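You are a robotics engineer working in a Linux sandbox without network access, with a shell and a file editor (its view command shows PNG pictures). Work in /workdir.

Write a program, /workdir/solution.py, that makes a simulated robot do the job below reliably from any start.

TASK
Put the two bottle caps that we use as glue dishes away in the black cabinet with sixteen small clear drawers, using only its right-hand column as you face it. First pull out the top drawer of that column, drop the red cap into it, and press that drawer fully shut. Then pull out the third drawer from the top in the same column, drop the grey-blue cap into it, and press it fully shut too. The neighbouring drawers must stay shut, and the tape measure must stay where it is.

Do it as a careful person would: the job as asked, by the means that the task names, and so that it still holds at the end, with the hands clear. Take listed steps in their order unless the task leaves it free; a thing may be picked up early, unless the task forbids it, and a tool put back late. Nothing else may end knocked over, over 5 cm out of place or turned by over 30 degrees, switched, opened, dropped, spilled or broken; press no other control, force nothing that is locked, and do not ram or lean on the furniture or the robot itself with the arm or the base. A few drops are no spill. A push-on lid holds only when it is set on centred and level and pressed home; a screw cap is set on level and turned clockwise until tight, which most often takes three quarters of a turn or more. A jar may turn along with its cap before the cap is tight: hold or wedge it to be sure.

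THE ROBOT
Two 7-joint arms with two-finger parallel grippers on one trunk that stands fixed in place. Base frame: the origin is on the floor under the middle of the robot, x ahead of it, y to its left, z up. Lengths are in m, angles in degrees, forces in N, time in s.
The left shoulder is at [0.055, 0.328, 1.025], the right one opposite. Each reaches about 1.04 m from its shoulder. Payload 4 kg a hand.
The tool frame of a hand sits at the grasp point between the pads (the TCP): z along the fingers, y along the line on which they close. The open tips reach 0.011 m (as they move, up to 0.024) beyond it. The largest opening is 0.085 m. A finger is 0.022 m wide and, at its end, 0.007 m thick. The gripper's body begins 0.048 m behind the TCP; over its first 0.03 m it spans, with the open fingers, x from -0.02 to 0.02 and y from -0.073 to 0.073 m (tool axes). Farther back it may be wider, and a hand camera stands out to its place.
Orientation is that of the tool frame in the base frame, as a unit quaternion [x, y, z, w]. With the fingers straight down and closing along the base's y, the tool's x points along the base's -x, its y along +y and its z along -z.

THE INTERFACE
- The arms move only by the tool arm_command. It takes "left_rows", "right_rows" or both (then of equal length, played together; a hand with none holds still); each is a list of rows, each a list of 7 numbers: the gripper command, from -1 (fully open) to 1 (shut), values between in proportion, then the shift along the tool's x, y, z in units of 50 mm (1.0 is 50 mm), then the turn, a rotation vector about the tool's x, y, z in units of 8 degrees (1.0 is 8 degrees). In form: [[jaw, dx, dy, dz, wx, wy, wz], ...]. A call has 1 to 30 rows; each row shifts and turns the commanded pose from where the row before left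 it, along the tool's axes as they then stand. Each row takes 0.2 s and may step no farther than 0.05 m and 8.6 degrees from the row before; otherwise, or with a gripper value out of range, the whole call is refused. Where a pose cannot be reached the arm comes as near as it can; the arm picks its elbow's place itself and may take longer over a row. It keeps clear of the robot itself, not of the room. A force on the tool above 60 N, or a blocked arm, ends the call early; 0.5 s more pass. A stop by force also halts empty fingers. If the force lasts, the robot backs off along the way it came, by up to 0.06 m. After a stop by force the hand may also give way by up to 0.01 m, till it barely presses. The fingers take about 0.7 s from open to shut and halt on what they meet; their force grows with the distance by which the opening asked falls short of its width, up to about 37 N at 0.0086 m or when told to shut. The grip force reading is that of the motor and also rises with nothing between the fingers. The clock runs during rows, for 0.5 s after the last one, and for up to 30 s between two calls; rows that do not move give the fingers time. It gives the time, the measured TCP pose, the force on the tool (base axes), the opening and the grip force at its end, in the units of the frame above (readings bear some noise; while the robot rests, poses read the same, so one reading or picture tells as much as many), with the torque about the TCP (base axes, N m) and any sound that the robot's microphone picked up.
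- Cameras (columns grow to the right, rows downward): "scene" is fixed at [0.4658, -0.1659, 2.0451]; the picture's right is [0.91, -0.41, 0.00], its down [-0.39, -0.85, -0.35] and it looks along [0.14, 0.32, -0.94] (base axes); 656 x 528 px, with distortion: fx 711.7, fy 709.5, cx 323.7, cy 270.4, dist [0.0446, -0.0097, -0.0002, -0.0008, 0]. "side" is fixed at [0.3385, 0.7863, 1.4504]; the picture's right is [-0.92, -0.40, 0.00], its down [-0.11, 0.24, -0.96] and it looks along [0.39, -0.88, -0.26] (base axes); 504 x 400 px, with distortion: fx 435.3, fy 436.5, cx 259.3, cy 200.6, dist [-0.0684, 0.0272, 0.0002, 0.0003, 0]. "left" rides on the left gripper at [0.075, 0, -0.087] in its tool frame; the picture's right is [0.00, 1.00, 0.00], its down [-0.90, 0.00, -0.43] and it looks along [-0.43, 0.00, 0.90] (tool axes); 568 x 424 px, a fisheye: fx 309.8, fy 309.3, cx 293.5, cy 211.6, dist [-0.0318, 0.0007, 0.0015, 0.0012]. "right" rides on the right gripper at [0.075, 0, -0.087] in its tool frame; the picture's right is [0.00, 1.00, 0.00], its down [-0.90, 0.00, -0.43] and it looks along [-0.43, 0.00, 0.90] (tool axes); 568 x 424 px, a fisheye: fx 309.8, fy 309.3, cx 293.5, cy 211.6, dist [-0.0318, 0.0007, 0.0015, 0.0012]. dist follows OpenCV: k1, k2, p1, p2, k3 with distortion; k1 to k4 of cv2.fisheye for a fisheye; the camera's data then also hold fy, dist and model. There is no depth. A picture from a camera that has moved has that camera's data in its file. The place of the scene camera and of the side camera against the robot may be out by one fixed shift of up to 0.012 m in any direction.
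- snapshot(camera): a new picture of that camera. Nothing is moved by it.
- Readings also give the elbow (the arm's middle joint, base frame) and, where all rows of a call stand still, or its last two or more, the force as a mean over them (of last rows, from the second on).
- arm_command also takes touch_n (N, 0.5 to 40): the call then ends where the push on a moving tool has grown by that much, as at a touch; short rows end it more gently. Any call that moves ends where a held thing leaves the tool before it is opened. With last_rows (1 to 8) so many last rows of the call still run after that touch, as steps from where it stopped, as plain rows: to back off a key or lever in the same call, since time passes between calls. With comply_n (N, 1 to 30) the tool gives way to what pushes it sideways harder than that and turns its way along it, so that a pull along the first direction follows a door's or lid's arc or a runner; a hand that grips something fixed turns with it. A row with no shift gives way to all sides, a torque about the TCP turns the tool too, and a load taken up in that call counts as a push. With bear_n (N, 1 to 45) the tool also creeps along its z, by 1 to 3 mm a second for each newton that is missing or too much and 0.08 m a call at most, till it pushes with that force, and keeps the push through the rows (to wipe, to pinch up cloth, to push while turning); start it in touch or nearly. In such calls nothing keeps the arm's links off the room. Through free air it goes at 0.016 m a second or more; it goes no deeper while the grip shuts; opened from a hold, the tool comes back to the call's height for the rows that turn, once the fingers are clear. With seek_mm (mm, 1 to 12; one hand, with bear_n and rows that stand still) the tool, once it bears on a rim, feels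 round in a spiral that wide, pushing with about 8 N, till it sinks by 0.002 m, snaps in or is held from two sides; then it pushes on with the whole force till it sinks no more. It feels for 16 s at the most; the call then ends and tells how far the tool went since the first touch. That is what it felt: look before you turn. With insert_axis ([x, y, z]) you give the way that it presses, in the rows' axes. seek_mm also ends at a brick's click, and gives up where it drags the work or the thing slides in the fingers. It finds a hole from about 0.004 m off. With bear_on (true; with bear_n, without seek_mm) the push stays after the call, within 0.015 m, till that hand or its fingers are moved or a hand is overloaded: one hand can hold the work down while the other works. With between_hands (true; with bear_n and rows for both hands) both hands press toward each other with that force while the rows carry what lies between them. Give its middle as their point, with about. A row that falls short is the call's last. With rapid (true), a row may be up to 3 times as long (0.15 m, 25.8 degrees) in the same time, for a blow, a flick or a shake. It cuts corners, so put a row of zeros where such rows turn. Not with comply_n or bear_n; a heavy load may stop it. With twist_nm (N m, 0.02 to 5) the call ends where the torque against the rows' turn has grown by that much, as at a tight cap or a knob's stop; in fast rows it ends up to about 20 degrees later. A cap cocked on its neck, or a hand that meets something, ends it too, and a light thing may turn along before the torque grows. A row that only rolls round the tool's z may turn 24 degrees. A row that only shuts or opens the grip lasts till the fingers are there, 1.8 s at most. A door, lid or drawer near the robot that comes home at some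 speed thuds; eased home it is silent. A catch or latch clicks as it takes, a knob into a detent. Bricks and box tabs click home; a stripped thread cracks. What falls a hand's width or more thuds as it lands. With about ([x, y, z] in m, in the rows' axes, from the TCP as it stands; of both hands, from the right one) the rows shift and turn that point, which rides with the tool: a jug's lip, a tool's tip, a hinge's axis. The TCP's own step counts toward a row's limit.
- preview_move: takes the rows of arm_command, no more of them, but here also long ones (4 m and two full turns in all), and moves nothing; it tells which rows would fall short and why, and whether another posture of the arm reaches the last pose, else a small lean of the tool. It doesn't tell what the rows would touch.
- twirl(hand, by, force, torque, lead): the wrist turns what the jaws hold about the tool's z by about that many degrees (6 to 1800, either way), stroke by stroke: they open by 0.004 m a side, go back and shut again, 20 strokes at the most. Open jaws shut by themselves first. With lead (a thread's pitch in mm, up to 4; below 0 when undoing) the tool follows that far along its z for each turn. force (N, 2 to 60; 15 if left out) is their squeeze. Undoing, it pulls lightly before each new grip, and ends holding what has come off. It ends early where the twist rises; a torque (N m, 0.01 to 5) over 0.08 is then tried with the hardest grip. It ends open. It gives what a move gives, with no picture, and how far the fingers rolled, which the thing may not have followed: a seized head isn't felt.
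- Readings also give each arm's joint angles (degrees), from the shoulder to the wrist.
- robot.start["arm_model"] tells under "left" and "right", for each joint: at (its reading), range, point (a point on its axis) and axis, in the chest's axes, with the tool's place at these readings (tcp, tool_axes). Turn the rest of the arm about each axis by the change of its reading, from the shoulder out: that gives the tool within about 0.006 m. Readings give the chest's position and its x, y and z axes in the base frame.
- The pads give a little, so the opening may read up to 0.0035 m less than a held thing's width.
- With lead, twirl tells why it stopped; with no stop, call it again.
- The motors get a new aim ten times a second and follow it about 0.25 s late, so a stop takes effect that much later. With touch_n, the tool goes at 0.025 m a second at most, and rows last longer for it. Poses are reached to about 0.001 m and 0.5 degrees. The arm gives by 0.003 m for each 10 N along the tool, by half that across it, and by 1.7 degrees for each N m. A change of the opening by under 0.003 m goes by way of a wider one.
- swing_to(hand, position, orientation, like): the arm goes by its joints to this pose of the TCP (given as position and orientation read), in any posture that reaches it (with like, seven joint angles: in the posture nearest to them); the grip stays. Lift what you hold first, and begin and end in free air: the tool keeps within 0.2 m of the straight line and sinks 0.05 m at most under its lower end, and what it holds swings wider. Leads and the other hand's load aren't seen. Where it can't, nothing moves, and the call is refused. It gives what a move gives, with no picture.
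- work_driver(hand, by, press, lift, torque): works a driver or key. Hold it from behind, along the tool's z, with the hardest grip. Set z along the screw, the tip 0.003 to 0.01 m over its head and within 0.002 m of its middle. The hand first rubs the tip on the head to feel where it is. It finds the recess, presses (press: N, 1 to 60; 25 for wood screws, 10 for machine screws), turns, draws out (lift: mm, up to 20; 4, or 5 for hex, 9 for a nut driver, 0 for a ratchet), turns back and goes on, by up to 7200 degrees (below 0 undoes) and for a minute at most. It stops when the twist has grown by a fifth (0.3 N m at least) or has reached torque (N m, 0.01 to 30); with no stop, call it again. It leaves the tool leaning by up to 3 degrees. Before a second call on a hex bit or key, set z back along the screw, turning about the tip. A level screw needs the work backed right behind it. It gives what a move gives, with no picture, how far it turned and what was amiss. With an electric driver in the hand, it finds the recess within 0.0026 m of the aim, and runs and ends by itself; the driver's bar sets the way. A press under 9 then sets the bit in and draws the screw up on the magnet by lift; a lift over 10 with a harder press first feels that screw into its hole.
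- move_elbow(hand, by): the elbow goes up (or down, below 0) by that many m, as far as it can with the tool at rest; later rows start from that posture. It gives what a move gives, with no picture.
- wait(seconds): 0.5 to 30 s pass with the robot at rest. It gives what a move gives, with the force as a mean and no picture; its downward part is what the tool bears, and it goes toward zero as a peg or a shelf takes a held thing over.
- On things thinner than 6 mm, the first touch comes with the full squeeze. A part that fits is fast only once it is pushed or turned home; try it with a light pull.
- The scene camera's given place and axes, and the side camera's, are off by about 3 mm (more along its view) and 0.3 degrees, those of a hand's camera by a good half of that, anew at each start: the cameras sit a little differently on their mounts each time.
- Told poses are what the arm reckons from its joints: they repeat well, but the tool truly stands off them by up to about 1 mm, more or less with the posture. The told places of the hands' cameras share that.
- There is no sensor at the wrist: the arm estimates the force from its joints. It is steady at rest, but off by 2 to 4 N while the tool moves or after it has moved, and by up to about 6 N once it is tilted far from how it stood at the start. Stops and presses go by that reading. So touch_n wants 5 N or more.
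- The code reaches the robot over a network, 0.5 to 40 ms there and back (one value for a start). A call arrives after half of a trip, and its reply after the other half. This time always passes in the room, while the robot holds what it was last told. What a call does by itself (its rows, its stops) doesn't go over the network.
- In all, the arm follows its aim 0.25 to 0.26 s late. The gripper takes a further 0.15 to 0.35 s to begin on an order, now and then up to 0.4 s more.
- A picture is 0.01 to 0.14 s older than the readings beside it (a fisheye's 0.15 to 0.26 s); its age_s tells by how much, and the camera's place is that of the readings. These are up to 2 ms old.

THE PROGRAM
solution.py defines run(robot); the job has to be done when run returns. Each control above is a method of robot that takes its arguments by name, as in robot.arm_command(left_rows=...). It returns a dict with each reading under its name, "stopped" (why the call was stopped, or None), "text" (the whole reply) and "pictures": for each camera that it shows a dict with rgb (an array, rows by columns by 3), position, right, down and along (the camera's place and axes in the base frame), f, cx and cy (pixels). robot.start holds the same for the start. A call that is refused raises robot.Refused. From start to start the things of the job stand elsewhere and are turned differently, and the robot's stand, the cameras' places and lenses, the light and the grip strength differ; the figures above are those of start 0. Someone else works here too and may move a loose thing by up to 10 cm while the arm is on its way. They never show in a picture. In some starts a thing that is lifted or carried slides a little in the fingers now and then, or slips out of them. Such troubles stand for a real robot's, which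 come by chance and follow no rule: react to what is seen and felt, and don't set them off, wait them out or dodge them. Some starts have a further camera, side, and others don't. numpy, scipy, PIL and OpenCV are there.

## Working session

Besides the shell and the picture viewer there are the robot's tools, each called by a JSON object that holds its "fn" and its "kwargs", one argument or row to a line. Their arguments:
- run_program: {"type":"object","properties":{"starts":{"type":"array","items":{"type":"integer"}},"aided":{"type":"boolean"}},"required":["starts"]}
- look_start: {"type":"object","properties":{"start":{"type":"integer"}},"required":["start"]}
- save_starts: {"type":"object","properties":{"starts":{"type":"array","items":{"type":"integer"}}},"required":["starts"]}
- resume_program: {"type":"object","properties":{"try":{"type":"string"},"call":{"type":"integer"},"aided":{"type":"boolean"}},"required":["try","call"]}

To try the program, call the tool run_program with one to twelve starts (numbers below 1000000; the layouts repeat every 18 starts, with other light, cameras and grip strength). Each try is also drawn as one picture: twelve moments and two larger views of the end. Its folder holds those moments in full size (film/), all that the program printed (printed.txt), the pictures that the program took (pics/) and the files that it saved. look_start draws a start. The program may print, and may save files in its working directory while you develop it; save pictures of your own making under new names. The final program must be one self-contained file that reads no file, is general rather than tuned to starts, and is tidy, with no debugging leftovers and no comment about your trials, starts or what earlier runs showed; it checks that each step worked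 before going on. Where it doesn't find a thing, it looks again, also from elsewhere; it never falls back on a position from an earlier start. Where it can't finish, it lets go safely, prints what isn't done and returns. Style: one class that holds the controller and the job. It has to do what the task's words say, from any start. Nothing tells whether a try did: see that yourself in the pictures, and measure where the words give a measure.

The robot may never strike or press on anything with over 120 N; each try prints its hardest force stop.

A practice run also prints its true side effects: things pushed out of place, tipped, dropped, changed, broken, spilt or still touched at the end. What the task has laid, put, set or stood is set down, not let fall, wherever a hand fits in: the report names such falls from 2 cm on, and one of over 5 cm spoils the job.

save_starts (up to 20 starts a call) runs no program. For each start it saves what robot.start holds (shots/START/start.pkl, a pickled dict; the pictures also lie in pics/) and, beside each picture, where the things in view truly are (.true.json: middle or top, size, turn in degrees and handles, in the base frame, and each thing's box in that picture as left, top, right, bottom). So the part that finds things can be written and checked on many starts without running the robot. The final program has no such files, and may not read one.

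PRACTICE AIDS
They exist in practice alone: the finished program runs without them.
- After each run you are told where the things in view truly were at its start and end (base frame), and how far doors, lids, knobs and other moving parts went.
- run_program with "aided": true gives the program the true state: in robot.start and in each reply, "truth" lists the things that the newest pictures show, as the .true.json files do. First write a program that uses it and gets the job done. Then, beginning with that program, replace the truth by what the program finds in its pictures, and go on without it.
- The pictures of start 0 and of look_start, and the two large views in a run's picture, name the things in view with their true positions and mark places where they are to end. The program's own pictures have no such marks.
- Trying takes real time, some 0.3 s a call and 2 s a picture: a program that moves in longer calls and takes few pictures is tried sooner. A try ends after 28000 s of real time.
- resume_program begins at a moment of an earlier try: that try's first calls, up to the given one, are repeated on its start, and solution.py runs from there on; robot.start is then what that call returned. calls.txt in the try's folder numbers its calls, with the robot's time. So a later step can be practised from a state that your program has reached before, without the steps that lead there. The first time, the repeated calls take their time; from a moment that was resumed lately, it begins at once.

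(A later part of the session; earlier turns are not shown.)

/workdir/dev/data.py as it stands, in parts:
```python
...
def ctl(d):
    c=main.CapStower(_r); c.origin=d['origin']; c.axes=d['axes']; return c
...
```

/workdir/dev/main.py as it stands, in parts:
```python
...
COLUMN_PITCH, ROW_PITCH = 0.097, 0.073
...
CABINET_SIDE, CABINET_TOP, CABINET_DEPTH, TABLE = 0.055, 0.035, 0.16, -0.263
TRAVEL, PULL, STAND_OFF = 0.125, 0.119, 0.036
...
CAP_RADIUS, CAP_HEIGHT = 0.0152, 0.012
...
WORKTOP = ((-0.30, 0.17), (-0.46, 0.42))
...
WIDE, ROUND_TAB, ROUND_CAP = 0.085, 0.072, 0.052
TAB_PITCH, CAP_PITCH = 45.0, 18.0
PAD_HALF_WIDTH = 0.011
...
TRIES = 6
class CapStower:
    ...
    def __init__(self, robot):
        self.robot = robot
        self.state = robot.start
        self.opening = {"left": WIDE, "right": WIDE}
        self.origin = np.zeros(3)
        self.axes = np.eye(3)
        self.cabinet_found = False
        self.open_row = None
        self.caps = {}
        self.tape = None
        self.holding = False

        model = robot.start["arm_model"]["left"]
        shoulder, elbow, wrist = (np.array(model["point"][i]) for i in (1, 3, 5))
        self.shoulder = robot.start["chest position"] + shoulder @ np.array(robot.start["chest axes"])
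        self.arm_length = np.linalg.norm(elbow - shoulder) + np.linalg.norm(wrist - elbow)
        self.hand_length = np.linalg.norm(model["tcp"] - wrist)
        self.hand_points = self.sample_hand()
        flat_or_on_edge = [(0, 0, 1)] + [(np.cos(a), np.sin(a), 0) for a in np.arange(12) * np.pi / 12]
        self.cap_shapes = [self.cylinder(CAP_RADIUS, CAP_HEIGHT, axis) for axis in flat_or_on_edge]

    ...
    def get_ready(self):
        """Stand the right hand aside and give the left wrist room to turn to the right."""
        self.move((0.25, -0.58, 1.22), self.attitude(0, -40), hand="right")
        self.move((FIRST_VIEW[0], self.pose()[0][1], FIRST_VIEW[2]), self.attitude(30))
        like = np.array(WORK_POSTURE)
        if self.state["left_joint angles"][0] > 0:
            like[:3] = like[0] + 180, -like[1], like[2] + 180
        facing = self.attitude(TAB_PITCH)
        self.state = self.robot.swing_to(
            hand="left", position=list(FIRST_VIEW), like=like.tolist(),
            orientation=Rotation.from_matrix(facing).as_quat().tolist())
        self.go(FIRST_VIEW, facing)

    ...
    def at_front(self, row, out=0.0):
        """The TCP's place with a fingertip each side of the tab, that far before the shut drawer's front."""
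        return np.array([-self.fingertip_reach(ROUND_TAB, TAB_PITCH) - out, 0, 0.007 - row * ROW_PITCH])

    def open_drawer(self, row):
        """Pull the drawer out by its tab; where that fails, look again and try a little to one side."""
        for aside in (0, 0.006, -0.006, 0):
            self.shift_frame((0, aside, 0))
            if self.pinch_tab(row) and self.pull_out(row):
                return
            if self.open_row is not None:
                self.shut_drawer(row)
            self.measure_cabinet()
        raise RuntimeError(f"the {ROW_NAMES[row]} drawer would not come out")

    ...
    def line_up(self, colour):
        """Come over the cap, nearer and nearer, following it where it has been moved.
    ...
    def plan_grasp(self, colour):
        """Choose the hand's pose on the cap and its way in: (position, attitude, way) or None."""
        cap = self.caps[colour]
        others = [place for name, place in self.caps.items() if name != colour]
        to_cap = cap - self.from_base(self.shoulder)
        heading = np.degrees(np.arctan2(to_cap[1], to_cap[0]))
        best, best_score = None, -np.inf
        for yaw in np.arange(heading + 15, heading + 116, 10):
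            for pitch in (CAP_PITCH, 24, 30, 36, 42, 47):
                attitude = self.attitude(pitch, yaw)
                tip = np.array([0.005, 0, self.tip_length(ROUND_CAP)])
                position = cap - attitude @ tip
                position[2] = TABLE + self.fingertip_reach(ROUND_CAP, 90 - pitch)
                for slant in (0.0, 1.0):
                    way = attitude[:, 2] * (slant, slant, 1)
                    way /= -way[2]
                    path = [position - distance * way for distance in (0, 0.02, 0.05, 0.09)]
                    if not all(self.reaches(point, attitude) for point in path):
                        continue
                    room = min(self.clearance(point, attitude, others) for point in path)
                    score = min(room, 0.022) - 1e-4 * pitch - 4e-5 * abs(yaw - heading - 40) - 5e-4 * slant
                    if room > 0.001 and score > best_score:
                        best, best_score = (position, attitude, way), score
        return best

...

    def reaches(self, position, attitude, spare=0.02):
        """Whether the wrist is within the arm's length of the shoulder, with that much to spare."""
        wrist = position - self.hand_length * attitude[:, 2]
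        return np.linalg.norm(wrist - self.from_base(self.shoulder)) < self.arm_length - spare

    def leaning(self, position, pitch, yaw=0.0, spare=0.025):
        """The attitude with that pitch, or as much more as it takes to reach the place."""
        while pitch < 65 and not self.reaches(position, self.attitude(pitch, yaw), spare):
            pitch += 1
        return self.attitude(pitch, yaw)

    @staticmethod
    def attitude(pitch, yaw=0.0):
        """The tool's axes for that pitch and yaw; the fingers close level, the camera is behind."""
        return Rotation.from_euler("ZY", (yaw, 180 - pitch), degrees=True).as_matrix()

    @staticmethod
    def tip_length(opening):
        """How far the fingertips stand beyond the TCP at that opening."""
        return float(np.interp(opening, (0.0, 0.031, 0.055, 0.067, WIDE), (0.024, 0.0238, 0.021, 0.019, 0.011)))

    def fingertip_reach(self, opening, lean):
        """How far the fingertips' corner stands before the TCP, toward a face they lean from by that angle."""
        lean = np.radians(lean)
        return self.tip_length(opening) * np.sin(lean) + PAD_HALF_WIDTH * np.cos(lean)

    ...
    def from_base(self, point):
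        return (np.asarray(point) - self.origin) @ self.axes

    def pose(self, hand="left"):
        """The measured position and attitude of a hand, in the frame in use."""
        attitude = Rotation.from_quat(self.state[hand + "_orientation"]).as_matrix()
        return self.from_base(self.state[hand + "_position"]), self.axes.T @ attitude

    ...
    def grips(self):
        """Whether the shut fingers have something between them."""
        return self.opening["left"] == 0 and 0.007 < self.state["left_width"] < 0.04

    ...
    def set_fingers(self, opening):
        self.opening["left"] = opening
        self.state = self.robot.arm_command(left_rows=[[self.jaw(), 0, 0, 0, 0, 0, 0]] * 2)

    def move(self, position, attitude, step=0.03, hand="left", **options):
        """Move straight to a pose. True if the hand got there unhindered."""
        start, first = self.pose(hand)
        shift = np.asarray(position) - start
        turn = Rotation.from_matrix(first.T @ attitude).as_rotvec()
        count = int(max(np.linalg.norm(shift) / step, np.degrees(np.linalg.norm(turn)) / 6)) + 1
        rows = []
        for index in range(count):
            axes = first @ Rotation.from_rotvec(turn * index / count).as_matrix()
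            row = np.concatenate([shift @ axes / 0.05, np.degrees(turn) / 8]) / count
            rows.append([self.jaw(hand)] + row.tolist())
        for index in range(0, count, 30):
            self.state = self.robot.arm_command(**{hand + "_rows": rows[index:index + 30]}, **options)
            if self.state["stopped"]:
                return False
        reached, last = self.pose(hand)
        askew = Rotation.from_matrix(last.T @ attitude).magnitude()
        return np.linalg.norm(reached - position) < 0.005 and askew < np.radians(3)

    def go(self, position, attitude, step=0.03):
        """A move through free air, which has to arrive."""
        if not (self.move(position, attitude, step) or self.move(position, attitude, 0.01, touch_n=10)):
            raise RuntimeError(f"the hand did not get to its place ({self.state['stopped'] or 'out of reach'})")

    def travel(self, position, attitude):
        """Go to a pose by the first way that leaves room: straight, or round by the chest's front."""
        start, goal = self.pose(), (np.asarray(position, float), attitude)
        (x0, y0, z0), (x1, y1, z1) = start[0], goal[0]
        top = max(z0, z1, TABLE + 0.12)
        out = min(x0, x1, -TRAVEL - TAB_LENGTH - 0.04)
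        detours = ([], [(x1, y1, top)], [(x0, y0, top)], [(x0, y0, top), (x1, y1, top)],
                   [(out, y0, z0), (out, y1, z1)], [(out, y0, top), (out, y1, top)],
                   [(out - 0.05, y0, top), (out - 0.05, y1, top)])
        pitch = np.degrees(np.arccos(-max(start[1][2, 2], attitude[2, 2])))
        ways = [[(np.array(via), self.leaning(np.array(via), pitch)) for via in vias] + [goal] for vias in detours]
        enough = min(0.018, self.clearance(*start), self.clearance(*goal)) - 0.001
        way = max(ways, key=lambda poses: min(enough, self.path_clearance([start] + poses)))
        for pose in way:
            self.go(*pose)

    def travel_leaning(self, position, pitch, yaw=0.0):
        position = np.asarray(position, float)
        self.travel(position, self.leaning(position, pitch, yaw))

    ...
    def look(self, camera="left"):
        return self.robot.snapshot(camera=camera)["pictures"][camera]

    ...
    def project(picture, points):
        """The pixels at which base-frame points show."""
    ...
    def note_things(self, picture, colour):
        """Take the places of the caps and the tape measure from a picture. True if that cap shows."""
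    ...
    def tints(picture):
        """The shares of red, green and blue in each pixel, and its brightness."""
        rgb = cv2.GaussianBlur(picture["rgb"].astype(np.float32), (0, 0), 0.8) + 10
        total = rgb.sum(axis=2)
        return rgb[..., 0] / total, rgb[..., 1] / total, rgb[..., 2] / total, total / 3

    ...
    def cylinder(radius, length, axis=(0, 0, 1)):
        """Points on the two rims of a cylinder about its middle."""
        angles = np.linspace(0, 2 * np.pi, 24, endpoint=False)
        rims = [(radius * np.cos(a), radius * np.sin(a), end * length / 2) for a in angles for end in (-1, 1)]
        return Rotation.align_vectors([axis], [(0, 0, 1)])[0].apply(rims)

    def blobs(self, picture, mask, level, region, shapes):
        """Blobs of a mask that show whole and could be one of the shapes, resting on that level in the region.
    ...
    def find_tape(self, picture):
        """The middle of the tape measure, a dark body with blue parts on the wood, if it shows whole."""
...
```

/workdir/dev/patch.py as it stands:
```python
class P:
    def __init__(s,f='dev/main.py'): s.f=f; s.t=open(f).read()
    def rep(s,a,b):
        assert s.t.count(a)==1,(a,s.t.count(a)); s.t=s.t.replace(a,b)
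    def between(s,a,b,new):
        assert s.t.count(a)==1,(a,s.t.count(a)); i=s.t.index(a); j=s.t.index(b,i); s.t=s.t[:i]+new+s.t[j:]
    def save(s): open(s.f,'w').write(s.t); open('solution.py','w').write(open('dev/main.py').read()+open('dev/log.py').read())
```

View /workdir/pics/a.png

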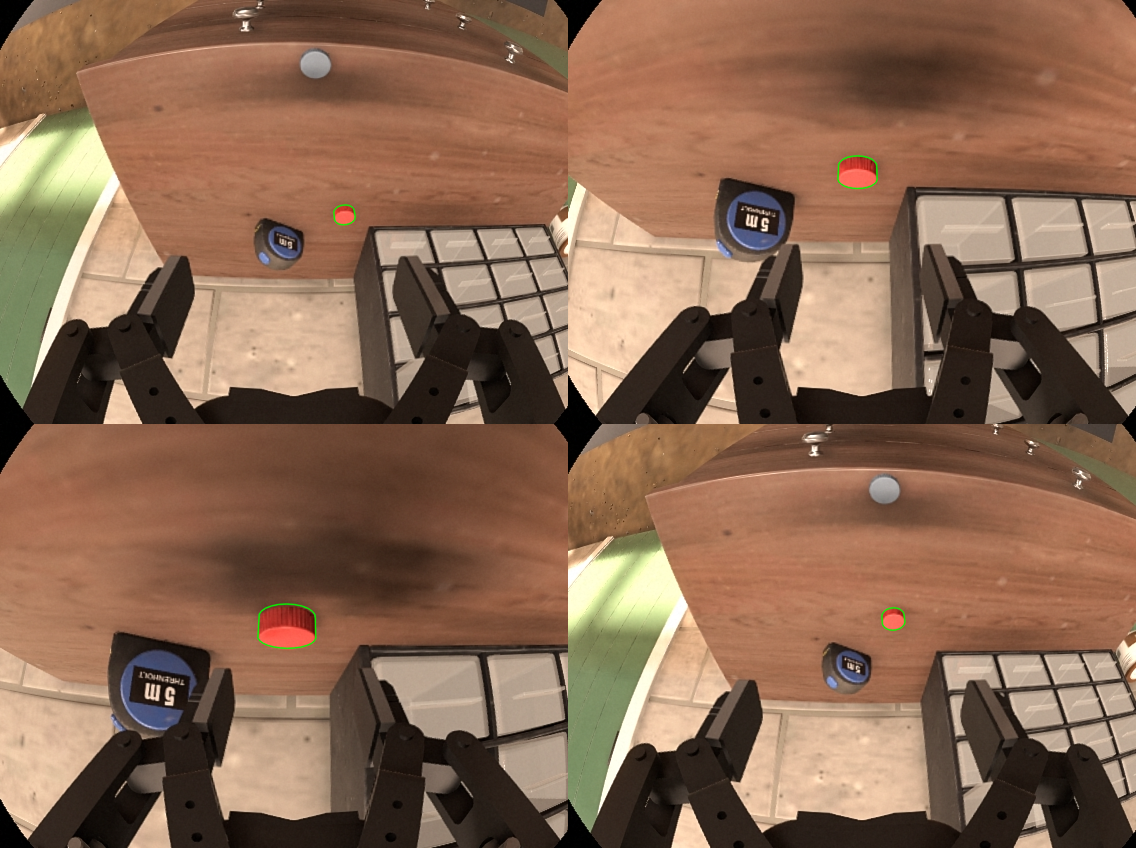

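```bash
cd /workdir && cp dev/main.py dev/main_v2.py && python3 - <<'E'
import sys; sys.path.insert(0,'dev')
from patch import P
p=P()
p.rep('''        self.arm_length = np.linalg.norm(elbow - shoulder) + np.linalg.norm(wrist - elbow)
''','''        upper_arm, forearm = np.linalg.norm(elbow - shoulder), np.linalg.norm(wrist - elbow)
        self.arm_stretched = upper_arm + forearm
        self.arm_folded = abs(upper_arm + forearm * np.exp(1j * np.radians(model["range"][3][1])))
''')
p.rep('''        self.open_row = None
        self.caps = {}''','''        self.open_row = None
        self.tab_pitch = TAB_PITCH
        self.caps = {}''')
p.rep('''return np.array([-self.fingertip_reach(ROUND_TAB, TAB_PITCH) - out, 0, 0.007 - row * ROW_PITCH])''',
'''return np.array([-self.fingertip_reach(ROUND_TAB, self.tab_pitch) - out, 0, 0.007 - row * ROW_PITCH])''')
p.rep('''        for aside in (0, 0.006, -0.006, 0):
''','''        stroke = [self.at_front(row), self.at_front(row, TRAVEL + STAND_OFF)]
        self.tab_pitch = np.clip(self.pitch_to_reach(stroke, TAB_PITCH, spare=0.012), *TAB_PITCH_RANGE)
        for aside in (0, 0.006, -0.006, 0):
''')
assert p.t.count('''        facing = self.attitude(TAB_PITCH)
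        self.opening["left"] = ROUND_TAB''')==2
p.t=p.t.replace('''        facing = self.attitude(TAB_PITCH)
        self.opening["left"] = ROUND_TAB''','''        facing = self.attitude(self.tab_pitch)
        self.opening["left"] = ROUND_TAB''')
p.rep('''        facing = self.attitude(TAB_PITCH)
        self.open_row = row''','''        facing = self.attitude(self.tab_pitch)
        self.open_row = row''')
p.rep("TAB_PITCH, CAP_PITCH = 45.0, 18.0","TAB_PITCH, TAB_PITCH_RANGE, CAP_PITCH = 45, (38, 55), 18")
p.between("    def reaches(self, position","    @staticmethod\n    def attitude",'''    def reach_left(self, position, attitude):
        """How far the wrist is from being too far from the shoulder, or too near to it."""
        wrist = position - self.hand_length * attitude[:, 2]
        distance = np.linalg.norm(wrist - self.from_base(self.shoulder))
        return min(self.arm_stretched - distance, distance - self.arm_folded)

    def pitch_to_reach(self, places, pitch, yaw=0.0, spare=0.025):
        """That pitch, or the nearest to it that leaves so much reach to spare at all those places."""
        best, most = pitch, -np.inf
        for trial in sorted(range(66), key=lambda other: abs(other - pitch)):
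            left = min(self.reach_left(place, self.attitude(trial, yaw)) for place in places)
            if left > spare:
                return trial
            if left > most:
                best, most = trial, left
        return best

    def leaning(self, position, pitch, yaw=0.0, spare=0.025):
        """The attitude with that pitch, or with what it takes to reach the place."""
        return self.attitude(self.pitch_to_reach([position], pitch, yaw, spare), yaw)

''')
p.rep("if not all(self.reaches(point, attitude) for point in path):","if min(self.reach_left(point, attitude) for point in path) < 0.02:")
p.between('''            if self.state["stopped"]:
                return False
        reached, last''',"    def travel(self",'''            if self.state["stopped"]:
                self.notice_slip()
                return False
        return self.stands_at(position, attitude, hand)

    def stands_at(self, position, attitude, hand="left"):
        reached, last = self.pose(hand)
        askew = Rotation.from_matrix(last.T @ attitude).magnitude()
        return np.linalg.norm(reached - position) < 0.005 and askew < np.radians(3)

    def notice_slip(self):
        """Where the cap has slipped out, stop squeezing."""
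        if self.holding and not self.grips():
            print("The cap has slipped out of the fingers.")
            self.holding = False
            self.set_fingers(2 * CAP_RADIUS)

    def go(self, position, attitude, step=0.03):
        """A move through free air, which has to arrive; after a stop it goes on gently."""
        self.move(position, attitude, step)
        for _ in range(2):
            if not self.stands_at(position, attitude):
                self.move(position, attitude, 0.01, touch_n=10)
        if not self.stands_at(position, attitude):
            raise RuntimeError(f"the hand did not get to its place ({self.state['stopped'] or 'out of reach'})")

''')
p.save()
E
grep -n "reaches\|arm_length" dev/*.py | grep -v main_v; cat dev/t4.py | head -30; python3 -c "
import json;print(json.dumps(json.load(open('shots/0/pics/000_scene.true.json')))[:1500])"
```

```text
dev/t1.py:6:print(c.shoulder,c.arm_length,c.hand_length,len(c.hand_points),c.attitude(45,10))
from data import *
import cv2
def truth(n):
    T=json.load(open(f'shots/{n}/pics/000_scene.true.json'))['things']
    o=np.array([t for t in T if t['name'].startswith('top right')][0]['handles'][0])+(0.011,0,0)
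    return o,[np.array(t['centre']) for t in T if t['name']=='bottle cap']
def starts():
    for n in sorted(int(x) for x in os.listdir('shots')):
        s=pickle.load(open(f'shots/{n}/start.pkl','rb')); o,caps=truth(n)
        assert np.allclose(o,truth(n%18)[0]),n
        yield n,s,o,caps
if __name__=='__main__':
    tiles={'scene':[],'right':[]}
    for n,s,o,caps in starts():
        for cam in tiles:
            pic=s['pictures'][cam]; im=np.pad(pic['rgb'],((40,40),(40,40),(0,0))); t=[]
            for c in caps:
                u=np.clip(main.CapStower.project(pic,c).round().astype(int),-15,(im.shape[1]-66,im.shape[0]-66))+40; t.append(im[u[1]-25:u[1]+25,u[0]-25:u[0]+25,::-1])
            t=np.hstack(t).copy(); cv2.putText(t,str(n),(1,9),0,.35,(0,255,255),1); tiles[cam].append(t)
    rows=[]
    for cam,t in tiles.items():
        t+= [t[0]*0]*(-len(t)%12); rows+=[np.hstack(t[i:i+12]) for i in range(0,len(t),12)]
    cv2.imwrite('pics/a.png',np.vstack(rows))
{"time_s": 0.0, "things": [{"name": "top right small parts cabinet drawer", "centre": [0.902, 0.125, 1.128], "handles": [[0.819, 0.125, 1.143]], "moves": "slides", "axis": [-1.0, 0.0, 0.0], "now": 0.0, "shut_open": [0.0, 0.125], "box": [459, 186, 500, 253]}, {"name": "bottle cap", "centre": [0.69, -0.113, 0.886], "size": [0.031, 0.03, 0.012], "yaw": 39.0, "tilt": 0, "foot_top_z": [0.88, 0.892], "box": [432, 431, 451, 451]}, {"name": "third right small parts cabinet drawer", "centre": [0.902, 0.125, 0.982], "handles": [[0.819, 0.125, 0.997]], "moves": "slides", "axis": [-1.0, 0.0, 0.0], "now": 0.0, "shut_open": [0.0, 0.125], "box": [443, 229, 478, 287]}, {"name": "bottle cap", "centre": [0.651, -0.005, 0.886], "size": [0.031, 0.03, 0.012], "yaw": -159.0, "tilt": 0, "foot_top_z": [0.88, 0.892], "box": [380, 380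, 399, 400]}, {"name": "second right small parts cabinet drawer", "centre": [0.902, 0.125, 1.055], "handles": [[0.819, 0.125, 1.07]], "moves": "slides", "axis": [-1.0, 0.0, 0.0], "now": 0.0, "shut_open": [0.0, 0.125], "box": [451, 209, 488, 271]}]}
```

```bash
cd /workdir && cat > dev/t6.py <<'E'
from data import *
import cv2
tiles=[]
for run in sorted(glob.glob(sys.argv[1] if len(sys.argv)>1 else 'runs/0*')):
    fs=sorted(glob.glob(run+'/*_search_cap.pkl'))
    if not fs: continue
    d=pickle.load(open(fs[0],'rb')); c=ctl(d); t=c.find_tape(d['pic'])
    print(run[5:],None if t is None else t[:2].round(3),end=' | ')
    u=c.project(d['pic'],c.origin+c.axes@(np.array([.02,-.19,main.TABLE+.03]))).round().astype(int)
    im=d['pic']['rgb'].copy()
    if t is not None:
        px=c.project(d['pic'],c.origin+(t+c.cylinder(main.TAPE_RADIUS,.058))@c.axes.T); cv2.polylines(im,[cv2.convexHull(np.int32(px*16))],True,(0,255,0),1,cv2.LINE_AA,4)
    im=im[u[1]-70:u[1]+70,u[0]-90:u[0]+90,::-1].copy(); cv2.putText(im,run[5:].replace('start',''),(1,12),0,.45,(0,255,255),1); tiles.append(im)
tiles+=[tiles[0]*0]*(-len(tiles)%6)
cv2.imwrite('pics/a.png',np.vstack([np.hstack(tiles[i:i+6]) for i in range(0,len(tiles),6)]))
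E
python3 dev/t6.py
```

```text
004_start0 [-0.021 -0.192] | 004_start13 [ 0.014 -0.197] | 005_start1 None | 005_start14 [ 0.056 -0.274] | 005_start2 None | 005_start3 [ 0.    -0.195] | 005_start5 [ 0.07  -0.232] | 005_start6 None | 005_start7 None | 005_start8 [ 0.052 -0.245] | 006_start22 [ 0.05  -0.246] | 006_start27 [ 0.018 -0.2  ] | 006_start28 [-0.016 -0.201] | 006_start29 [-0.006 -0.195] | 006_start30 None | 006_start33 None | 006_start34 [ 0.048 -0.154] | 006_start35 None | 009_start114 None | 009_start137 [-0.007 -0.201] | 009_start20 None | 010_start108 [-0.029 -0.197] | 010_start121 [ 0.01  -0.201] | 010_start132 None | 
```

View /workdir/pics/a.png

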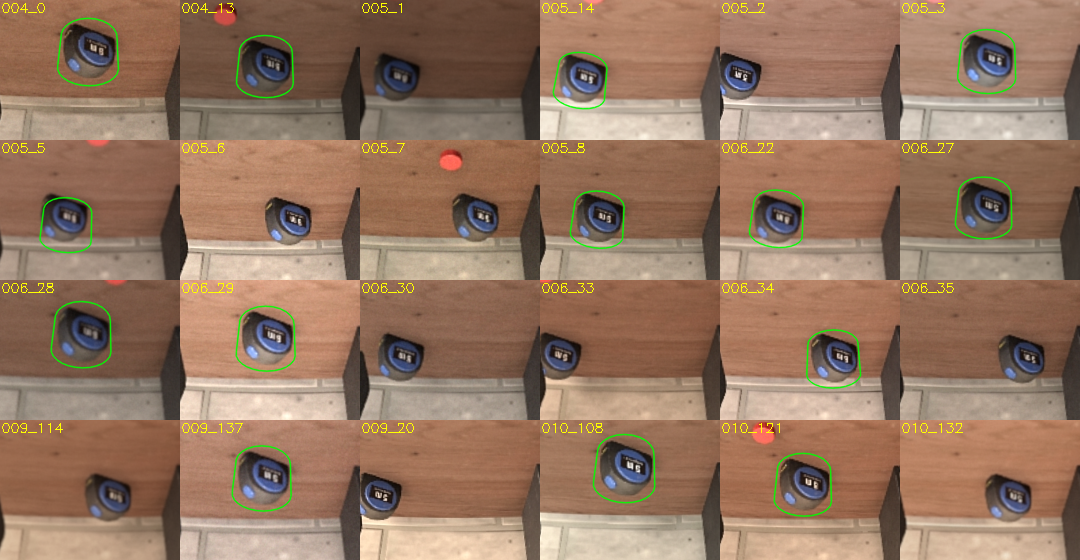

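```bash
cd /workdir && python3 - <<'E'
import sys; sys.path.insert(0,'dev')
from patch import P
p=P()
p.between('''        red, green, blue, light = self.tints(picture)
        shape = self.cylinder(0.027, 0.058)''','''


def run(robot)''','''        red, _, blue, light = self.tints(picture)
        bluish = blue - red > 0.12
        shapes = [self.cylinder(0.027, 0.058)]
        found = []
        for darkness in (0.45, 0.55, 0.7, 0.85):
            body = bluish | ((light < darkness * np.median(light)) & (red - blue < 0.13))
            body = cv2.morphologyEx(body.astype(np.uint8), cv2.MORPH_CLOSE, np.ones((3, 3)))
            for agreement, middle, blob, ring in self.blobs(picture, binary_fill_holes(body), TABLE, WORKTOP, shapes):
                if np.median(light[blob]) < 0.8 * np.median(light[ring]) and np.mean(bluish[blob]) > 0.05:
                    found.append((agreement, middle))
        return max(found, key=lambda candidate: candidate[0])[1] if found else None''')
p.rep("from scipy.ndimage import map_coordinates","from scipy.ndimage import binary_fill_holes, map_coordinates")
p.save()
E
python3 dev/t6.py
cat > dev/t7.py <<'E'
from data import *
for run in sorted(glob.glob(sys.argv[1] if len(sys.argv)>1 else 'runs/0*')):
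    out=[]
    for f in sorted(glob.glob(run+'/*_search_cap.pkl')+glob.glob(run+'/*_line_up.pkl'))[:9]:
        d=pickle.load(open(f,'rb')); c=ctl(d); t=c.find_tape(d['pic'])
        out.append('-' if t is None else '%d,%d'%tuple(t[:2]*1000))
    if out: print(run[5:],' '.join(out))
E
python3 dev/t7.py
```

```text
004_start0 [-0.029 -0.19 ] | 004_start13 [ 0.003 -0.196] | 005_start1 [ 0.039 -0.278] | 005_start14 [ 0.04  -0.268] | 005_start2 [ 0.03  -0.305] | 005_start3 [-0.013 -0.194] | 005_start5 [ 0.038 -0.233] | 005_start6 [ 0.046 -0.162] | 005_start7 [ 0.037 -0.151] | 005_start8 [ 0.039 -0.241] | 006_start22 [ 0.04  -0.243] | 006_start27 [ 0.008 -0.199] | 006_start28 [-0.024 -0.199] | 006_start29 [-0.017 -0.194] | 006_start30 [ 0.039 -0.272] | 006_start33 None | 006_start34 [ 0.036 -0.153] | 006_start35 [ 0.043 -0.141] | 009_start114 [ 0.037 -0.16 ] | 009_start137 [-0.018 -0.2  ] | 009_start20 [ 0.039 -0.307] | 010_start108 [-0.035 -0.195] | 010_start121 [ 0.    -0.197] | 010_start132 [ 0.038 -0.16 ] | 004_start0 -28,-190 - - -29,-191 - -
004_start13 3,-195 - - 3,-193 - - 5,-195 12,-194 -
005_start1 38,-278 36,-276 - 32,-278 38,-280 -
005_start14 40,-268 36,-265 39,-265 37,-267 - -
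005_start2 29,-305 36,-311 - 29,-303 - -
005_start3 -13,-193 - - -7,-190 - - -9,-195 - -
005_start5 38,-232 41,-234 - 34,-232 - -
005_start6 45,-162 - - - - - 41,-163 - -
005_start7 37,-150 - - 42,-149 44,-149 -
005_start8 39,-241 - - 34,-240 31,-241 -
006_start22 39,-243 - - - - - 37,-244 46,-245 -
006_start27 7,-198 - - 13,-199 - -
006_start28 -24,-199 - -26,-196 -29,-196 -26,-190 -
006_start29 -17,-193 -13,-198 -16,-187 - -18,-182 - -22,-202 - -23,-192
006_start30 39,-272 40,-270 - 36,-270 - -
006_start33 - - - - 47,-311 -
006_start34 35,-152 40,-150 - 37,-151 35,-150 - 38,-150 29,-151 -
006_start35 43,-141 - - - - 38,-142 35,-137 -
009_start114 37,-159 - - 44,-154 44,-162 - 24,-157 - -
009_start137 -18,-199 -20,-203 - -14,-197 -20,-200 -22,-200 -21,-196 -11,-194 -
009_start20 38,-307 43,-309 - 41,-307 45,-306 - 38,-308 - -
010_start108 -35,-195 - - -32,-191 -25,-191 24,-214
010_start121 0,-197 - - -3,-191 4,-196 - -8,-190 - -
010_start132 37,-160 - - 42,-160 42,-162 - 39,-160 52,-165 51,-168
```

View /workdir/pics/a.png

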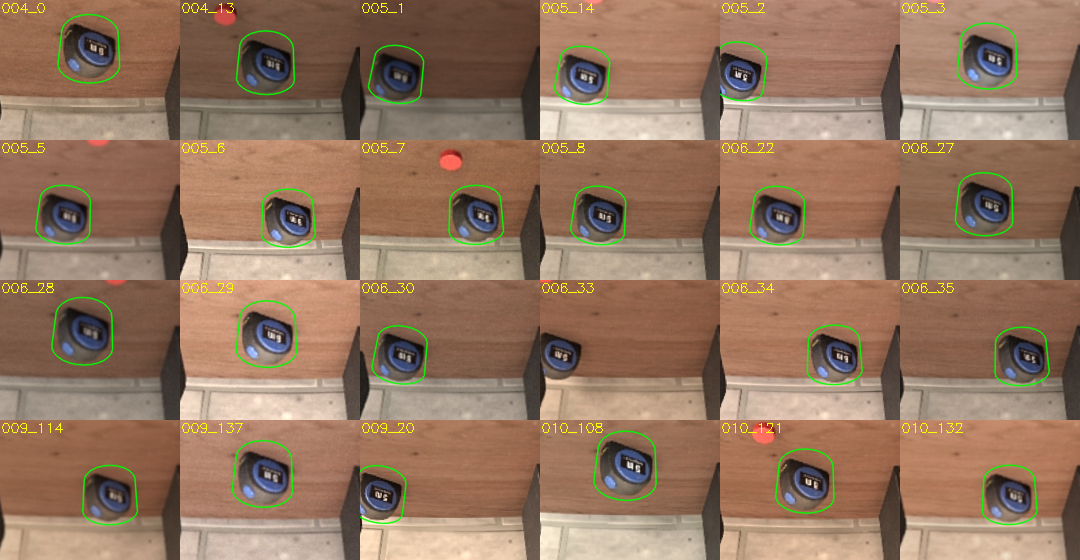

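```bash
cd /workdir && python3 - <<'E'
import sys; sys.path.insert(0,'dev')
from patch import P
p=P()
p.between("    def search_cap(self, colour):","    def line_up(",'''    def views(self):
        """Pictures of the chest's top, from one place after another."""
        self.opening["left"] = WIDE
        for place, pitch, yaw in LOOKOUTS:
            self.travel_leaning(np.add(place, (0, 0, TABLE)), pitch, yaw)
            yield self.look()
        yield self.look("scene")

    def search_cap(self, colour):
        """Look round till the cap is seen. True if it is."""
        return any(self.note_things(picture, colour) for picture in self.views())

    def search_tape(self):
        """Look round till the tape measure is seen, so that the hand can keep clear of it."""
        for picture in self.views():
            self.tape = self.find_tape(picture)
            if self.tape is not None:
                return

''')
p.rep('''        for _ in range(TRIES):
            if not self.search_cap(colour):
''','''        if self.tape is None:
            self.search_tape()
        for _ in range(TRIES):
            if not self.search_cap(colour):
''')
p.rep('''FIRST_VIEW = (0.32, 0.22, 1.27)
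''','''
# Where the hand looks from: for the cabinet (base frame), and over the chest's top (x and y in the
# cabinet's frame, height above the chest, then pitch and yaw).
FIRST_VIEW = (0.32, 0.22, 1.27)
LOOKOUTS = (
    ((-0.27, -0.17, 0.25), 22, 0),
    ((-0.25, -0.28, 0.20), 30, -15),
    ((-0.25, 0.05, 0.22), 25, 0),
    ((-0.24, -0.12, 0.12), 35, 25),
    ((-0.25, 0.22, 0.22), 25, 10),
)

''')
p.rep('''                    found.append((agreement, middle))
        return max(found, key=lambda candidate: candidate[0])[1] if found else None


def run''','''                    found.append((agreement, middle))
        self.dbg = max([f[0] for f in found]+[0])
        return max(found, key=lambda candidate: candidate[0])[1] if found else None


def run''')
p.save()
E
sed -i "s/'%d,%d'%tuple(t\[:2\]\*1000)/'%d,%d(%.2f)'%(*t[:2]*1000,c.dbg)/" dev/t7.py; python3 dev/t7.py; sed -i "/self.dbg/d" dev/main.py
```

```text
004_start0 -28,-190(0.62) - - -29,-191(0.63) - -
004_start13 3,-195(0.61) - - 3,-193(0.61) - - 5,-195(0.62) 12,-194(0.66) -
005_start1 38,-278(0.62) 36,-276(0.64) - 32,-278(0.62) 38,-280(0.69) -
005_start14 40,-268(0.61) 36,-265(0.66) 39,-265(0.73) 37,-267(0.61) - -
005_start2 29,-305(0.55) 36,-311(0.67) - 29,-303(0.55) - -
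005_start3 -13,-193(0.62) - - -7,-190(0.61) - - -9,-195(0.62) - -
005_start5 38,-232(0.61) 41,-234(0.65) - 34,-232(0.60) - -
005_start6 45,-162(0.61) - - - - - 41,-163(0.62) - -
005_start7 37,-150(0.64) - - 42,-149(0.63) 44,-149(0.66) -
005_start8 39,-241(0.64) - - 34,-240(0.60) 31,-241(0.67) -
006_start22 39,-243(0.60) - - - - - 37,-244(0.61) 46,-245(0.67) -
006_start27 7,-198(0.61) - - 13,-199(0.61) - -
006_start28 -24,-199(0.60) - -26,-196(0.60) -29,-196(0.63) -26,-190(0.66) -
006_start29 -17,-193(0.59) -13,-198(0.66) -16,-187(0.66) - -18,-182(0.68) - -22,-202(0.59) - -23,-192(0.59)
006_start30 39,-272(0.64) 40,-270(0.70) - 36,-270(0.62) - -
006_start33 - - - - 47,-311(0.69) -
006_start34 35,-152(0.61) 40,-150(0.65) - 37,-151(0.60) 35,-150(0.63) - 38,-150(0.59) 29,-151(0.62) -
006_start35 43,-141(0.64) - - - - 38,-142(0.63) 35,-137(0.69) -
009_start114 37,-159(0.60) - - 44,-154(0.60) 44,-162(0.67) - 24,-157(0.60) - -
009_start137 -18,-199(0.59) -20,-203(0.59) - -14,-197(0.60) -20,-200(0.50) -22,-200(0.52) -21,-196(0.59) -11,-194(0.68) -
009_start20 38,-307(0.65) 43,-309(0.71) - 41,-307(0.65) 45,-306(0.71) - 38,-308(0.66) - -
010_start108 -35,-195(0.63) - - -32,-191(0.63) -25,-191(0.72) 24,-214(0.53)
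010_start121 0,-197(0.59) - - -3,-191(0.59) 4,-196(0.71) - -8,-190(0.59) - -
010_start132 37,-160(0.59) - - 42,-160(0.59) 42,-162(0.61) - 39,-160(0.59) 52,-165(0.74) 51,-168(0.73)
```

```bash
cd /workdir && python3 - <<'E'
import sys; sys.path.insert(0,'dev')
from patch import P
p=P()
p.rep("shapes = [self.cylinder(0.027, 0.058)]","shapes = [self.cylinder(0.033, 0.066)]")
p.rep('''                    found.append((agreement, middle))
        return max(found, key=lambda candidate: candidate[0])[1] if found else None


def run''','''                    found.append((agreement, middle))
        self.dbg = max([f[0] for f in found]+[0])
        return max(found, key=lambda candidate: candidate[0])[1] if found else None


def run''')
p.save()
E
python3 dev/t7.py; sed -i "/self.dbg/d" dev/main.py
```

```text
004_start0 -33,-189(0.53) - - -34,-191(0.53) - -
004_start13 -2,-195(0.57) - - -1,-193(0.56) - - 0,-195(0.58) 2,-192(0.63) -
005_start1 32,-276(0.57) 29,-277(0.57) - 26,-277(0.57) 27,-277(0.61) -
005_start14 34,-266(0.56) 29,-264(0.58) 26,-262(0.63) 31,-266(0.55) - -
005_start2 - 26,-309(0.62) - - - -
005_start3 -18,-193(0.58) - - -12,-189(0.59) - - -15,-195(0.59) - -
005_start5 32,-231(0.55) 34,-232(0.61) - 28,-231(0.54) - -
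005_start6 39,-162(0.55) - - - - - 35,-163(0.55) - -
005_start7 31,-150(0.56) - - 36,-149(0.57) 35,-148(0.63) -
005_start8 33,-240(0.58) - - 28,-239(0.55) 20,-239(0.61) -
006_start22 33,-242(0.54) - - - - - 31,-243(0.56) 36,-242(0.63) -
006_start27 2,-198(0.56) - - 7,-199(0.56) - -
006_start28 -29,-198(0.59) - -34,-193(0.54) -34,-196(0.58) -34,-188(0.60) -
006_start29 -22,-193(0.54) -19,-199(0.57) -22,-183(0.58) - -24,-176(0.58) - - - -28,-192(0.52)
006_start30 33,-270(0.60) 30,-267(0.64) - 30,-269(0.57) - -
006_start33 - - - - 37,-308(0.61) -
006_start34 29,-152(0.54) 29,-151(0.55) - 31,-151(0.53) 27,-151(0.55) - 32,-150(0.54) 20,-152(0.54) -
006_start35 36,-141(0.59) - - - - 32,-142(0.59) 23,-135(0.59) -
009_start114 - - - 38,-154(0.50) 35,-161(0.59) - - - -
009_start137 -23,-199(0.55) - - -19,-197(0.55) - - -26,-196(0.55) -16,-194(0.67) -
009_start20 32,-305(0.54) 32,-308(0.58) - 34,-305(0.54) 34,-308(0.54) - 32,-306(0.54) - -
010_start108 -40,-194(0.58) - - -37,-191(0.59) -36,-186(0.68) -1,-198(0.68)
010_start121 -5,-196(0.50) - - -8,-191(0.51) -5,-192(0.59) - - - -
010_start132 - - - 36,-160(0.50) 37,-162(0.53) - 33,-160(0.51) 40,-158(0.63) 28,-152(0.59)
```

```bash
cd /workdir && for R in "0.031, 0.030" "0.029, 0.034"; do python3 - "$R" <<'E'
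import sys,re; sys.path.insert(0,'dev')
from patch import P
p=P()
p.t=re.sub(r"        shapes = \[self.cylinder\(0.0.*\n","        shapes = [self.cylinder(%s, (np.cos(a), np.sin(a), 0)) for a in np.arange(6) * np.pi / 6]\n"%sys.argv[1],p.t)
p.rep('''                    found.append((agreement, middle))
        return max(found, key=lambda candidate: candidate[0])[1] if found else None


def run''','''                    found.append((agreement, middle))
        self.dbg = max([f[0] for f in found]+[0])
        return max(found, key=lambda candidate: candidate[0])[1] if found else None


def run''')
p.save()
E
python3 dev/t7.py 'runs/0[01][069]*'; echo; sed -i "/self.dbg/d" dev/main.py; done
```

```text
006_start22 36,-242(0.75) - - - - - 34,-244(0.74) 41,-244(0.83) -
006_start27 5,-198(0.74) - - 10,-199(0.74) - -
006_start28 -26,-198(0.70) - -30,-195(0.68) -32,-196(0.71) -30,-189(0.83) -
006_start29 -20,-193(0.72) -16,-198(0.76) -19,-185(0.79) - -21,-179(0.80) - -26,-204(0.63) - -26,-192(0.73)
006_start30 36,-271(0.75) 32,-266(0.83) - 33,-270(0.76) - -
006_start33 - - - - 42,-310(0.85) -
006_start34 32,-152(0.72) 34,-150(0.70) - 34,-151(0.71) 31,-151(0.71) - 35,-150(0.70) 25,-152(0.71) -
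006_start35 39,-141(0.72) - - - - 35,-142(0.72) 29,-136(0.82) -
009_start114 34,-159(0.73) - - 41,-154(0.73) 39,-161(0.81) - 22,-157(0.73) - -
009_start137 -20,-199(0.72) -24,-205(0.63) - -16,-197(0.71) -22,-201(0.55) -26,-202(0.55) -23,-196(0.72) -15,-193(0.84) -
009_start20 35,-306(0.76) 37,-308(0.81) - 38,-306(0.78) 40,-306(0.75) - 35,-307(0.77) - -
010_start108 -37,-194(0.72) - - -34,-191(0.72) -31,-188(0.85) 11,-206(0.57)
010_start121 -2,-196(0.72) - - -5,-191(0.72) 0,-194(0.85) - -11,-190(0.72) - -
010_start132 34,-160(0.70) - - 39,-160(0.71) 39,-162(0.72) - 36,-160(0.70) 46,-161(0.89) 40,-160(0.82)

006_start22 39,-243(0.74) - - - - - 37,-244(0.71) 46,-245(0.81) -
006_start27 7,-198(0.70) - - 13,-199(0.70) - -
006_start28 -24,-199(0.67) - -26,-196(0.67) -29,-196(0.67) -26,-190(0.81) -
006_start29 -17,-193(0.68) -13,-198(0.72) -16,-187(0.80) - -18,-182(0.81) - -22,-202(0.63) - -23,-192(0.70)
006_start30 33,-268(0.73) 37,-268(0.83) - 32,-268(0.75) - -
006_start33 - - - - 47,-311(0.84) -
006_start34 35,-152(0.68) 40,-150(0.72) - 37,-151(0.68) 35,-150(0.73) - 38,-150(0.66) 29,-151(0.73) -
006_start35 43,-141(0.69) - - - - 38,-142(0.67) 35,-137(0.81) -
009_start114 37,-159(0.73) - - 44,-154(0.74) 44,-162(0.81) - 24,-157(0.74) - -
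009_start137 -18,-199(0.69) -20,-203(0.61) - -14,-197(0.68) -20,-200(0.52) -22,-200(0.53) -21,-196(0.69) -11,-194(0.80) -
009_start20 34,-306(0.79) 43,-309(0.83) - 41,-307(0.80) 45,-306(0.78) - 38,-308(0.79) - -
010_start108 -35,-195(0.68) - - -32,-191(0.67) -30,-188(0.82) 24,-214(0.50)
010_start121 0,-197(0.71) - - -3,-191(0.71) 4,-196(0.87) - -8,-190(0.71) - -
010_start132 37,-160(0.71) - - 42,-160(0.72) 42,-162(0.69) - 39,-160(0.72) 52,-165(0.88) 51,-168(0.86)
```

```bash
cd /workdir && python3 - <<'E'
import sys,re; sys.path.insert(0,'dev')
from patch import P
p=P()
p.t=re.sub(r"        shapes = \[self.cylinder\(0.0.*\n","        shapes = [self.cylinder(0.031, 0.030, (np.cos(a), np.sin(a), 0)) for a in np.arange(6) * np.pi / 6]\n",p.t)
p.rep('''            for agreement, middle, blob, ring in self.blobs(picture, binary_fill_holes(body), TABLE, WORKTOP, shapes):
                if np.median(light[blob]) < 0.8 * np.median(light[ring]) and np.mean(bluish[blob]) > 0.05:
''','''            body = binary_fill_holes(body)
            for agreement, middle, blob, ring in self.blobs(picture, body, TABLE, WORKTOP, shapes):
                dark = np.median(light[blob]) < 0.8 * np.median(light[ring])
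                if agreement > 0.62 and dark and np.mean(bluish[blob]) > 0.05:
''')
p.rep('''"""The middle of the tape measure, a dark body with blue parts on the wood, if it shows whole."""''','''"""The middle of the tape measure, a dark upright disc with blue parts, if it shows whole."""''')
p.rep('''        self.state = self.robot.swing_to(
            hand="left", position=list(FIRST_VIEW), like=like.tolist(),
            orientation=Rotation.from_matrix(facing).as_quat().tolist())
''','''        try:
            self.state = self.robot.swing_to(
                hand="left", position=list(FIRST_VIEW), like=like.tolist(),
                orientation=Rotation.from_matrix(facing).as_quat().tolist())
        except self.robot.Refused:
            print("The arm cannot swing to the working posture; it goes on as it stands.")
''')
p.save()
E
cat dev/main.py dev/log.py dev/place.py > solution.py; python3 -c "import solution"; awk 'length>115' dev/main.py
```

```text
        return np.stack([picture["f"] * u + picture["cx"], picture.get("fy", picture["f"]) * v + picture["cy"]], -1)
                              method="Nelder-Mead", options={"initial_simplex": size * np.eye(5, 4), "xatol": 0.03})
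```

{"fn": "run_program", "kwargs": {
  "starts": [108,121]
}}

```text
start 108: the program ran to its end; ended at 367 s after 206 calls; force stops 0; side effects: none; picture: runs/011_start108/film.png
truly, at the start (base frame, m): top right small parts cabinet drawer middle [0.902, 0.125, 1.128], slid to 0.0 (shut 0.0, open 0.125); bottle cap middle [0.69, -0.113, 0.886], turned 39.0 degrees; third right small parts cabinet drawer middle [0.902, 0.125, 0.982], slid to 0.0 (shut 0.0, open 0.125); bottle cap middle [0.651, -0.005, 0.886], turned -159.0 degrees; second right small parts cabinet drawer middle [0.902, 0.125, 1.055], slid to 0.0 (shut 0.0, open 0.125)
truly, at the end (base frame, m): top right small parts cabinet drawer middle [0.902, 0.125, 1.128], slid to -0.0 (shut 0.0, open 0.125); bottle cap middle [0.879, 0.125, 1.117], turned 38.0 degrees; top right small parts cabinet drawer inside top [0.904, 0.125, 1.111], turned -90.0 degrees; third right small parts cabinet drawer middle [0.902, 0.125, 0.982], slid to -0.0 (shut 0.0, open 0.125); bottle cap middle [0.872, 0.124, 0.971], turned -100.0 degrees; second right small parts cabinet drawer middle [0.902, 0.125, 1.055], slid to 0.0 (shut 0.0, open 0.125); top third small parts cabinet drawer middle [0.902, 0.222, 1.128], slid to 0.0 (shut 0.0, open 0.125); second third small parts cabinet drawer middle [0.902, 0.222, 1.055], slid to 0.0 (shut 0.0, open 0.125); tape measure middle [0.807, -0.07, 0.913], turned -120.0 degrees; third third small parts cabinet drawer middle [0.902, 0.222, 0.982], slid to 0.0 (shut 0.0, open 0.125); top second small parts cabinet drawer middle [0.902, 0.319, 1.128], slid to 0.0 (shut 0.0, open 0.125); second second small parts cabinet drawer middle [0.902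, 0.319, 1.055], slid to 0.0 (shut 0.0, open 0.125); bottom right small parts cabinet drawer middle [0.902, 0.125, 0.909], slid to 0.0 (shut 0.0, open 0.125); bottom third small parts cabinet drawer middle [0.902, 0.222, 0.909], slid to 0.0 (shut 0.0, open 0.125); third second small parts cabinet drawer middle [0.902, 0.319, 0.982], slid to 0.0 (shut 0.0, open 0.125); top chest drawer middle [0.705, 0.09, 0.749], slid to 0.0 (shut 0.0, open 0.343)
truly, parts that move: top right small parts cabinet drawer slides from 0 (shut) to 125 (open) mm: 0 at the start, 0 to 118.5 on the way, -0 at the end; third right small parts cabinet drawer slides from 0 (shut) to 125 (open) mm: 0 at the start, 0 to 119.6 on the way, -0 at the end; second right small parts cabinet drawer slides from 0 (shut) to 125 (open) mm: 0 at the start, 0 to 0 on the way, 0 at the end; top third small parts cabinet drawer slides from 0 (shut) to 125 (open) mm: 0 at the start, 0 to 0 on the way, 0 at the end; second third small parts cabinet drawer slides from 0 (shut) to 125 (open) mm: 0 at the start, 0 to 0 on the way, 0 at the end; third third small parts cabinet drawer slides from 0 (shut) to 125 (open) mm: 0 at the start, 0 to 0 on the way, 0 at the end; top second small parts cabinet drawer slides from 0 (shut) to 125 (open) mm: 0 at the start, 0 to 0 on the way, 0 at the end; second second small parts cabinet drawer slides from 0 (shut) to 125 (open) mm: 0 at the start, 0 to 0 on the way, 0 at the end
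The top drawer is out by 119 mm.
The cap has slipped out of the fingers.
The cap has slipped out of the fingers.
The top drawer is shut.
The cap has slipped out of the fingers.
The third drawer is out by 119 mm.
The third drawer is shut.
Done: both caps are in their drawers, and the drawers are shut.

start 121: the program ran to its end; ended at 436 s after 256 calls; force stops 0; side effects: none; picture: runs/011_start121/film.png
truly, at the start (base frame, m): top right small parts cabinet drawer middle [0.602, 0.225, 1.128], slid to 0.0 (shut 0.0, open 0.125); bottle cap middle [0.449, -0.023, 0.886], turned -51.0 degrees; third right small parts cabinet drawer middle [0.602, 0.225, 0.982], slid to 0.0 (shut 0.0, open 0.125); bottle cap middle [0.268, 0.073, 0.886], turned 72.0 degrees; third right small parts cabinet drawer inside top [0.604, 0.225, 0.965], turned -90.0 degrees; second right small parts cabinet drawer middle [0.602, 0.225, 1.055], slid to 0.0 (shut 0.0, open 0.125); top third small parts cabinet drawer middle [0.602, 0.322, 1.128], slid to 0.0 (shut 0.0, open 0.125); second third small parts cabinet drawer middle [0.602, 0.322, 1.055], slid to 0.0 (shut 0.0, open 0.125); top second small parts cabinet drawer middle [0.602, 0.419, 1.128], slid to 0.0 (shut 0.0, open 0.125); second second small parts cabinet drawer middle [0.602, 0.419, 1.055], slid to 0.0 (shut 0.0, open 0.125); third third small parts cabinet drawer middle [0.602, 0.322, 0.982], slid to 0.0 (shut 0.0, open 0.125); third second small parts cabinet drawer middle [0.602, 0.419, 0.982], slid to 0.0 (shut 0.0, open 0.125); top left small parts cabinet drawer middle [0.602, 0.516, 1.128], slid to 0.0 (shut 0.0, open 0.125); second left small parts cabinet drawer middle [0.602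, 0.516, 1.055], slid to 0.0 (shut 0.0, open 0.125); bottom third small parts cabinet drawer middle [0.602, 0.322, 0.909], slid to 0.0 (shut 0.0, open 0.125); third left small parts cabinet drawer middle [0.602, 0.516, 0.982], slid to 0.0 (shut 0.0, open 0.125)
truly, at the end (base frame, m): top right small parts cabinet drawer middle [0.602, 0.225, 1.128], slid to -0.0 (shut 0.0, open 0.125); bottle cap middle [0.575, 0.223, 1.117], turned -25.0 degrees; third right small parts cabinet drawer middle [0.602, 0.225, 0.982], slid to -0.0 (shut 0.0, open 0.125); bottle cap middle [0.57, 0.224, 0.971], turned 78.0 degrees; second right small parts cabinet drawer middle [0.602, 0.225, 1.055], slid to 0.0 (shut 0.0, open 0.125); top third small parts cabinet drawer middle [0.602, 0.322, 1.128], slid to 0.0 (shut 0.0, open 0.125); second third small parts cabinet drawer middle [0.602, 0.322, 1.055], slid to 0.0 (shut 0.0, open 0.125); third third small parts cabinet drawer middle [0.602, 0.322, 0.982], slid to 0.0 (shut 0.0, open 0.125); top second small parts cabinet drawer middle [0.602, 0.419, 1.128], slid to 0.0 (shut 0.0, open 0.125); tape measure middle [0.537, 0.03, 0.913], turned -120.0 degrees; second second small parts cabinet drawer middle [0.602, 0.419, 1.055], slid to 0.0 (shut 0.0, open 0.125); bottom right small parts cabinet drawer middle [0.602, 0.225, 0.909], slid to 0.0 (shut 0.0, open 0.125); bottom third small parts cabinet drawer middle [0.602, 0.322, 0.909], slid to 0.0 (shut 0.0, open 0.125); third second small parts cabinet drawer middle [0.602, 0.419, 0.982], slid to 0.0 (shut 0.0, open 0.125); top chest drawer middle [0.405, 0.19, 0.749], slid to 0.0 (shut 0.0, open 0.343)
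truly, parts that move: top right small parts cabinet drawer slides from 0 (shut) to 125 (open) mm: 0 at the start, 0 to 119.5 on the way, -0 at the end; third right small parts cabinet drawer slides from 0 (shut) to 125 (open) mm: 0 at the start, 0 to 121.2 on the way, -0 at the end; second right small parts cabinet drawer slides from 0 (shut) to 125 (open) mm: 0 at the start, 0 to 0 on the way, 0 at the end; top third small parts cabinet drawer slides from 0 (shut) to 125 (open) mm: 0 at the start, 0 to 0 on the way, 0 at the end; second third small parts cabinet drawer slides from 0 (shut) to 125 (open) mm: 0 at the start, 0 to 0 on the way, 0 at the end; top second small parts cabinet drawer slides from 0 (shut) to 125 (open) mm: 0 at the start, 0 to 0 on the way, 0 at the end; second second small parts cabinet drawer slides from 0 (shut) to 125 (open) mm: 0 at the start, 0 to 0 on the way, 0 at the end; third third small parts cabinet drawer slides from 0 (shut) to 125 (open) mm: 0 at the start, 0 to 0 on the way, 0 at the end
The top drawer is out by 119 mm.
The top drawer is shut.
The third drawer is out by 118 mm.
The third drawer is shut.
The third drawer is out by 120 mm.
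The third drawer is shut.
Done: both caps are in their drawers, and the drawers are shut.
```

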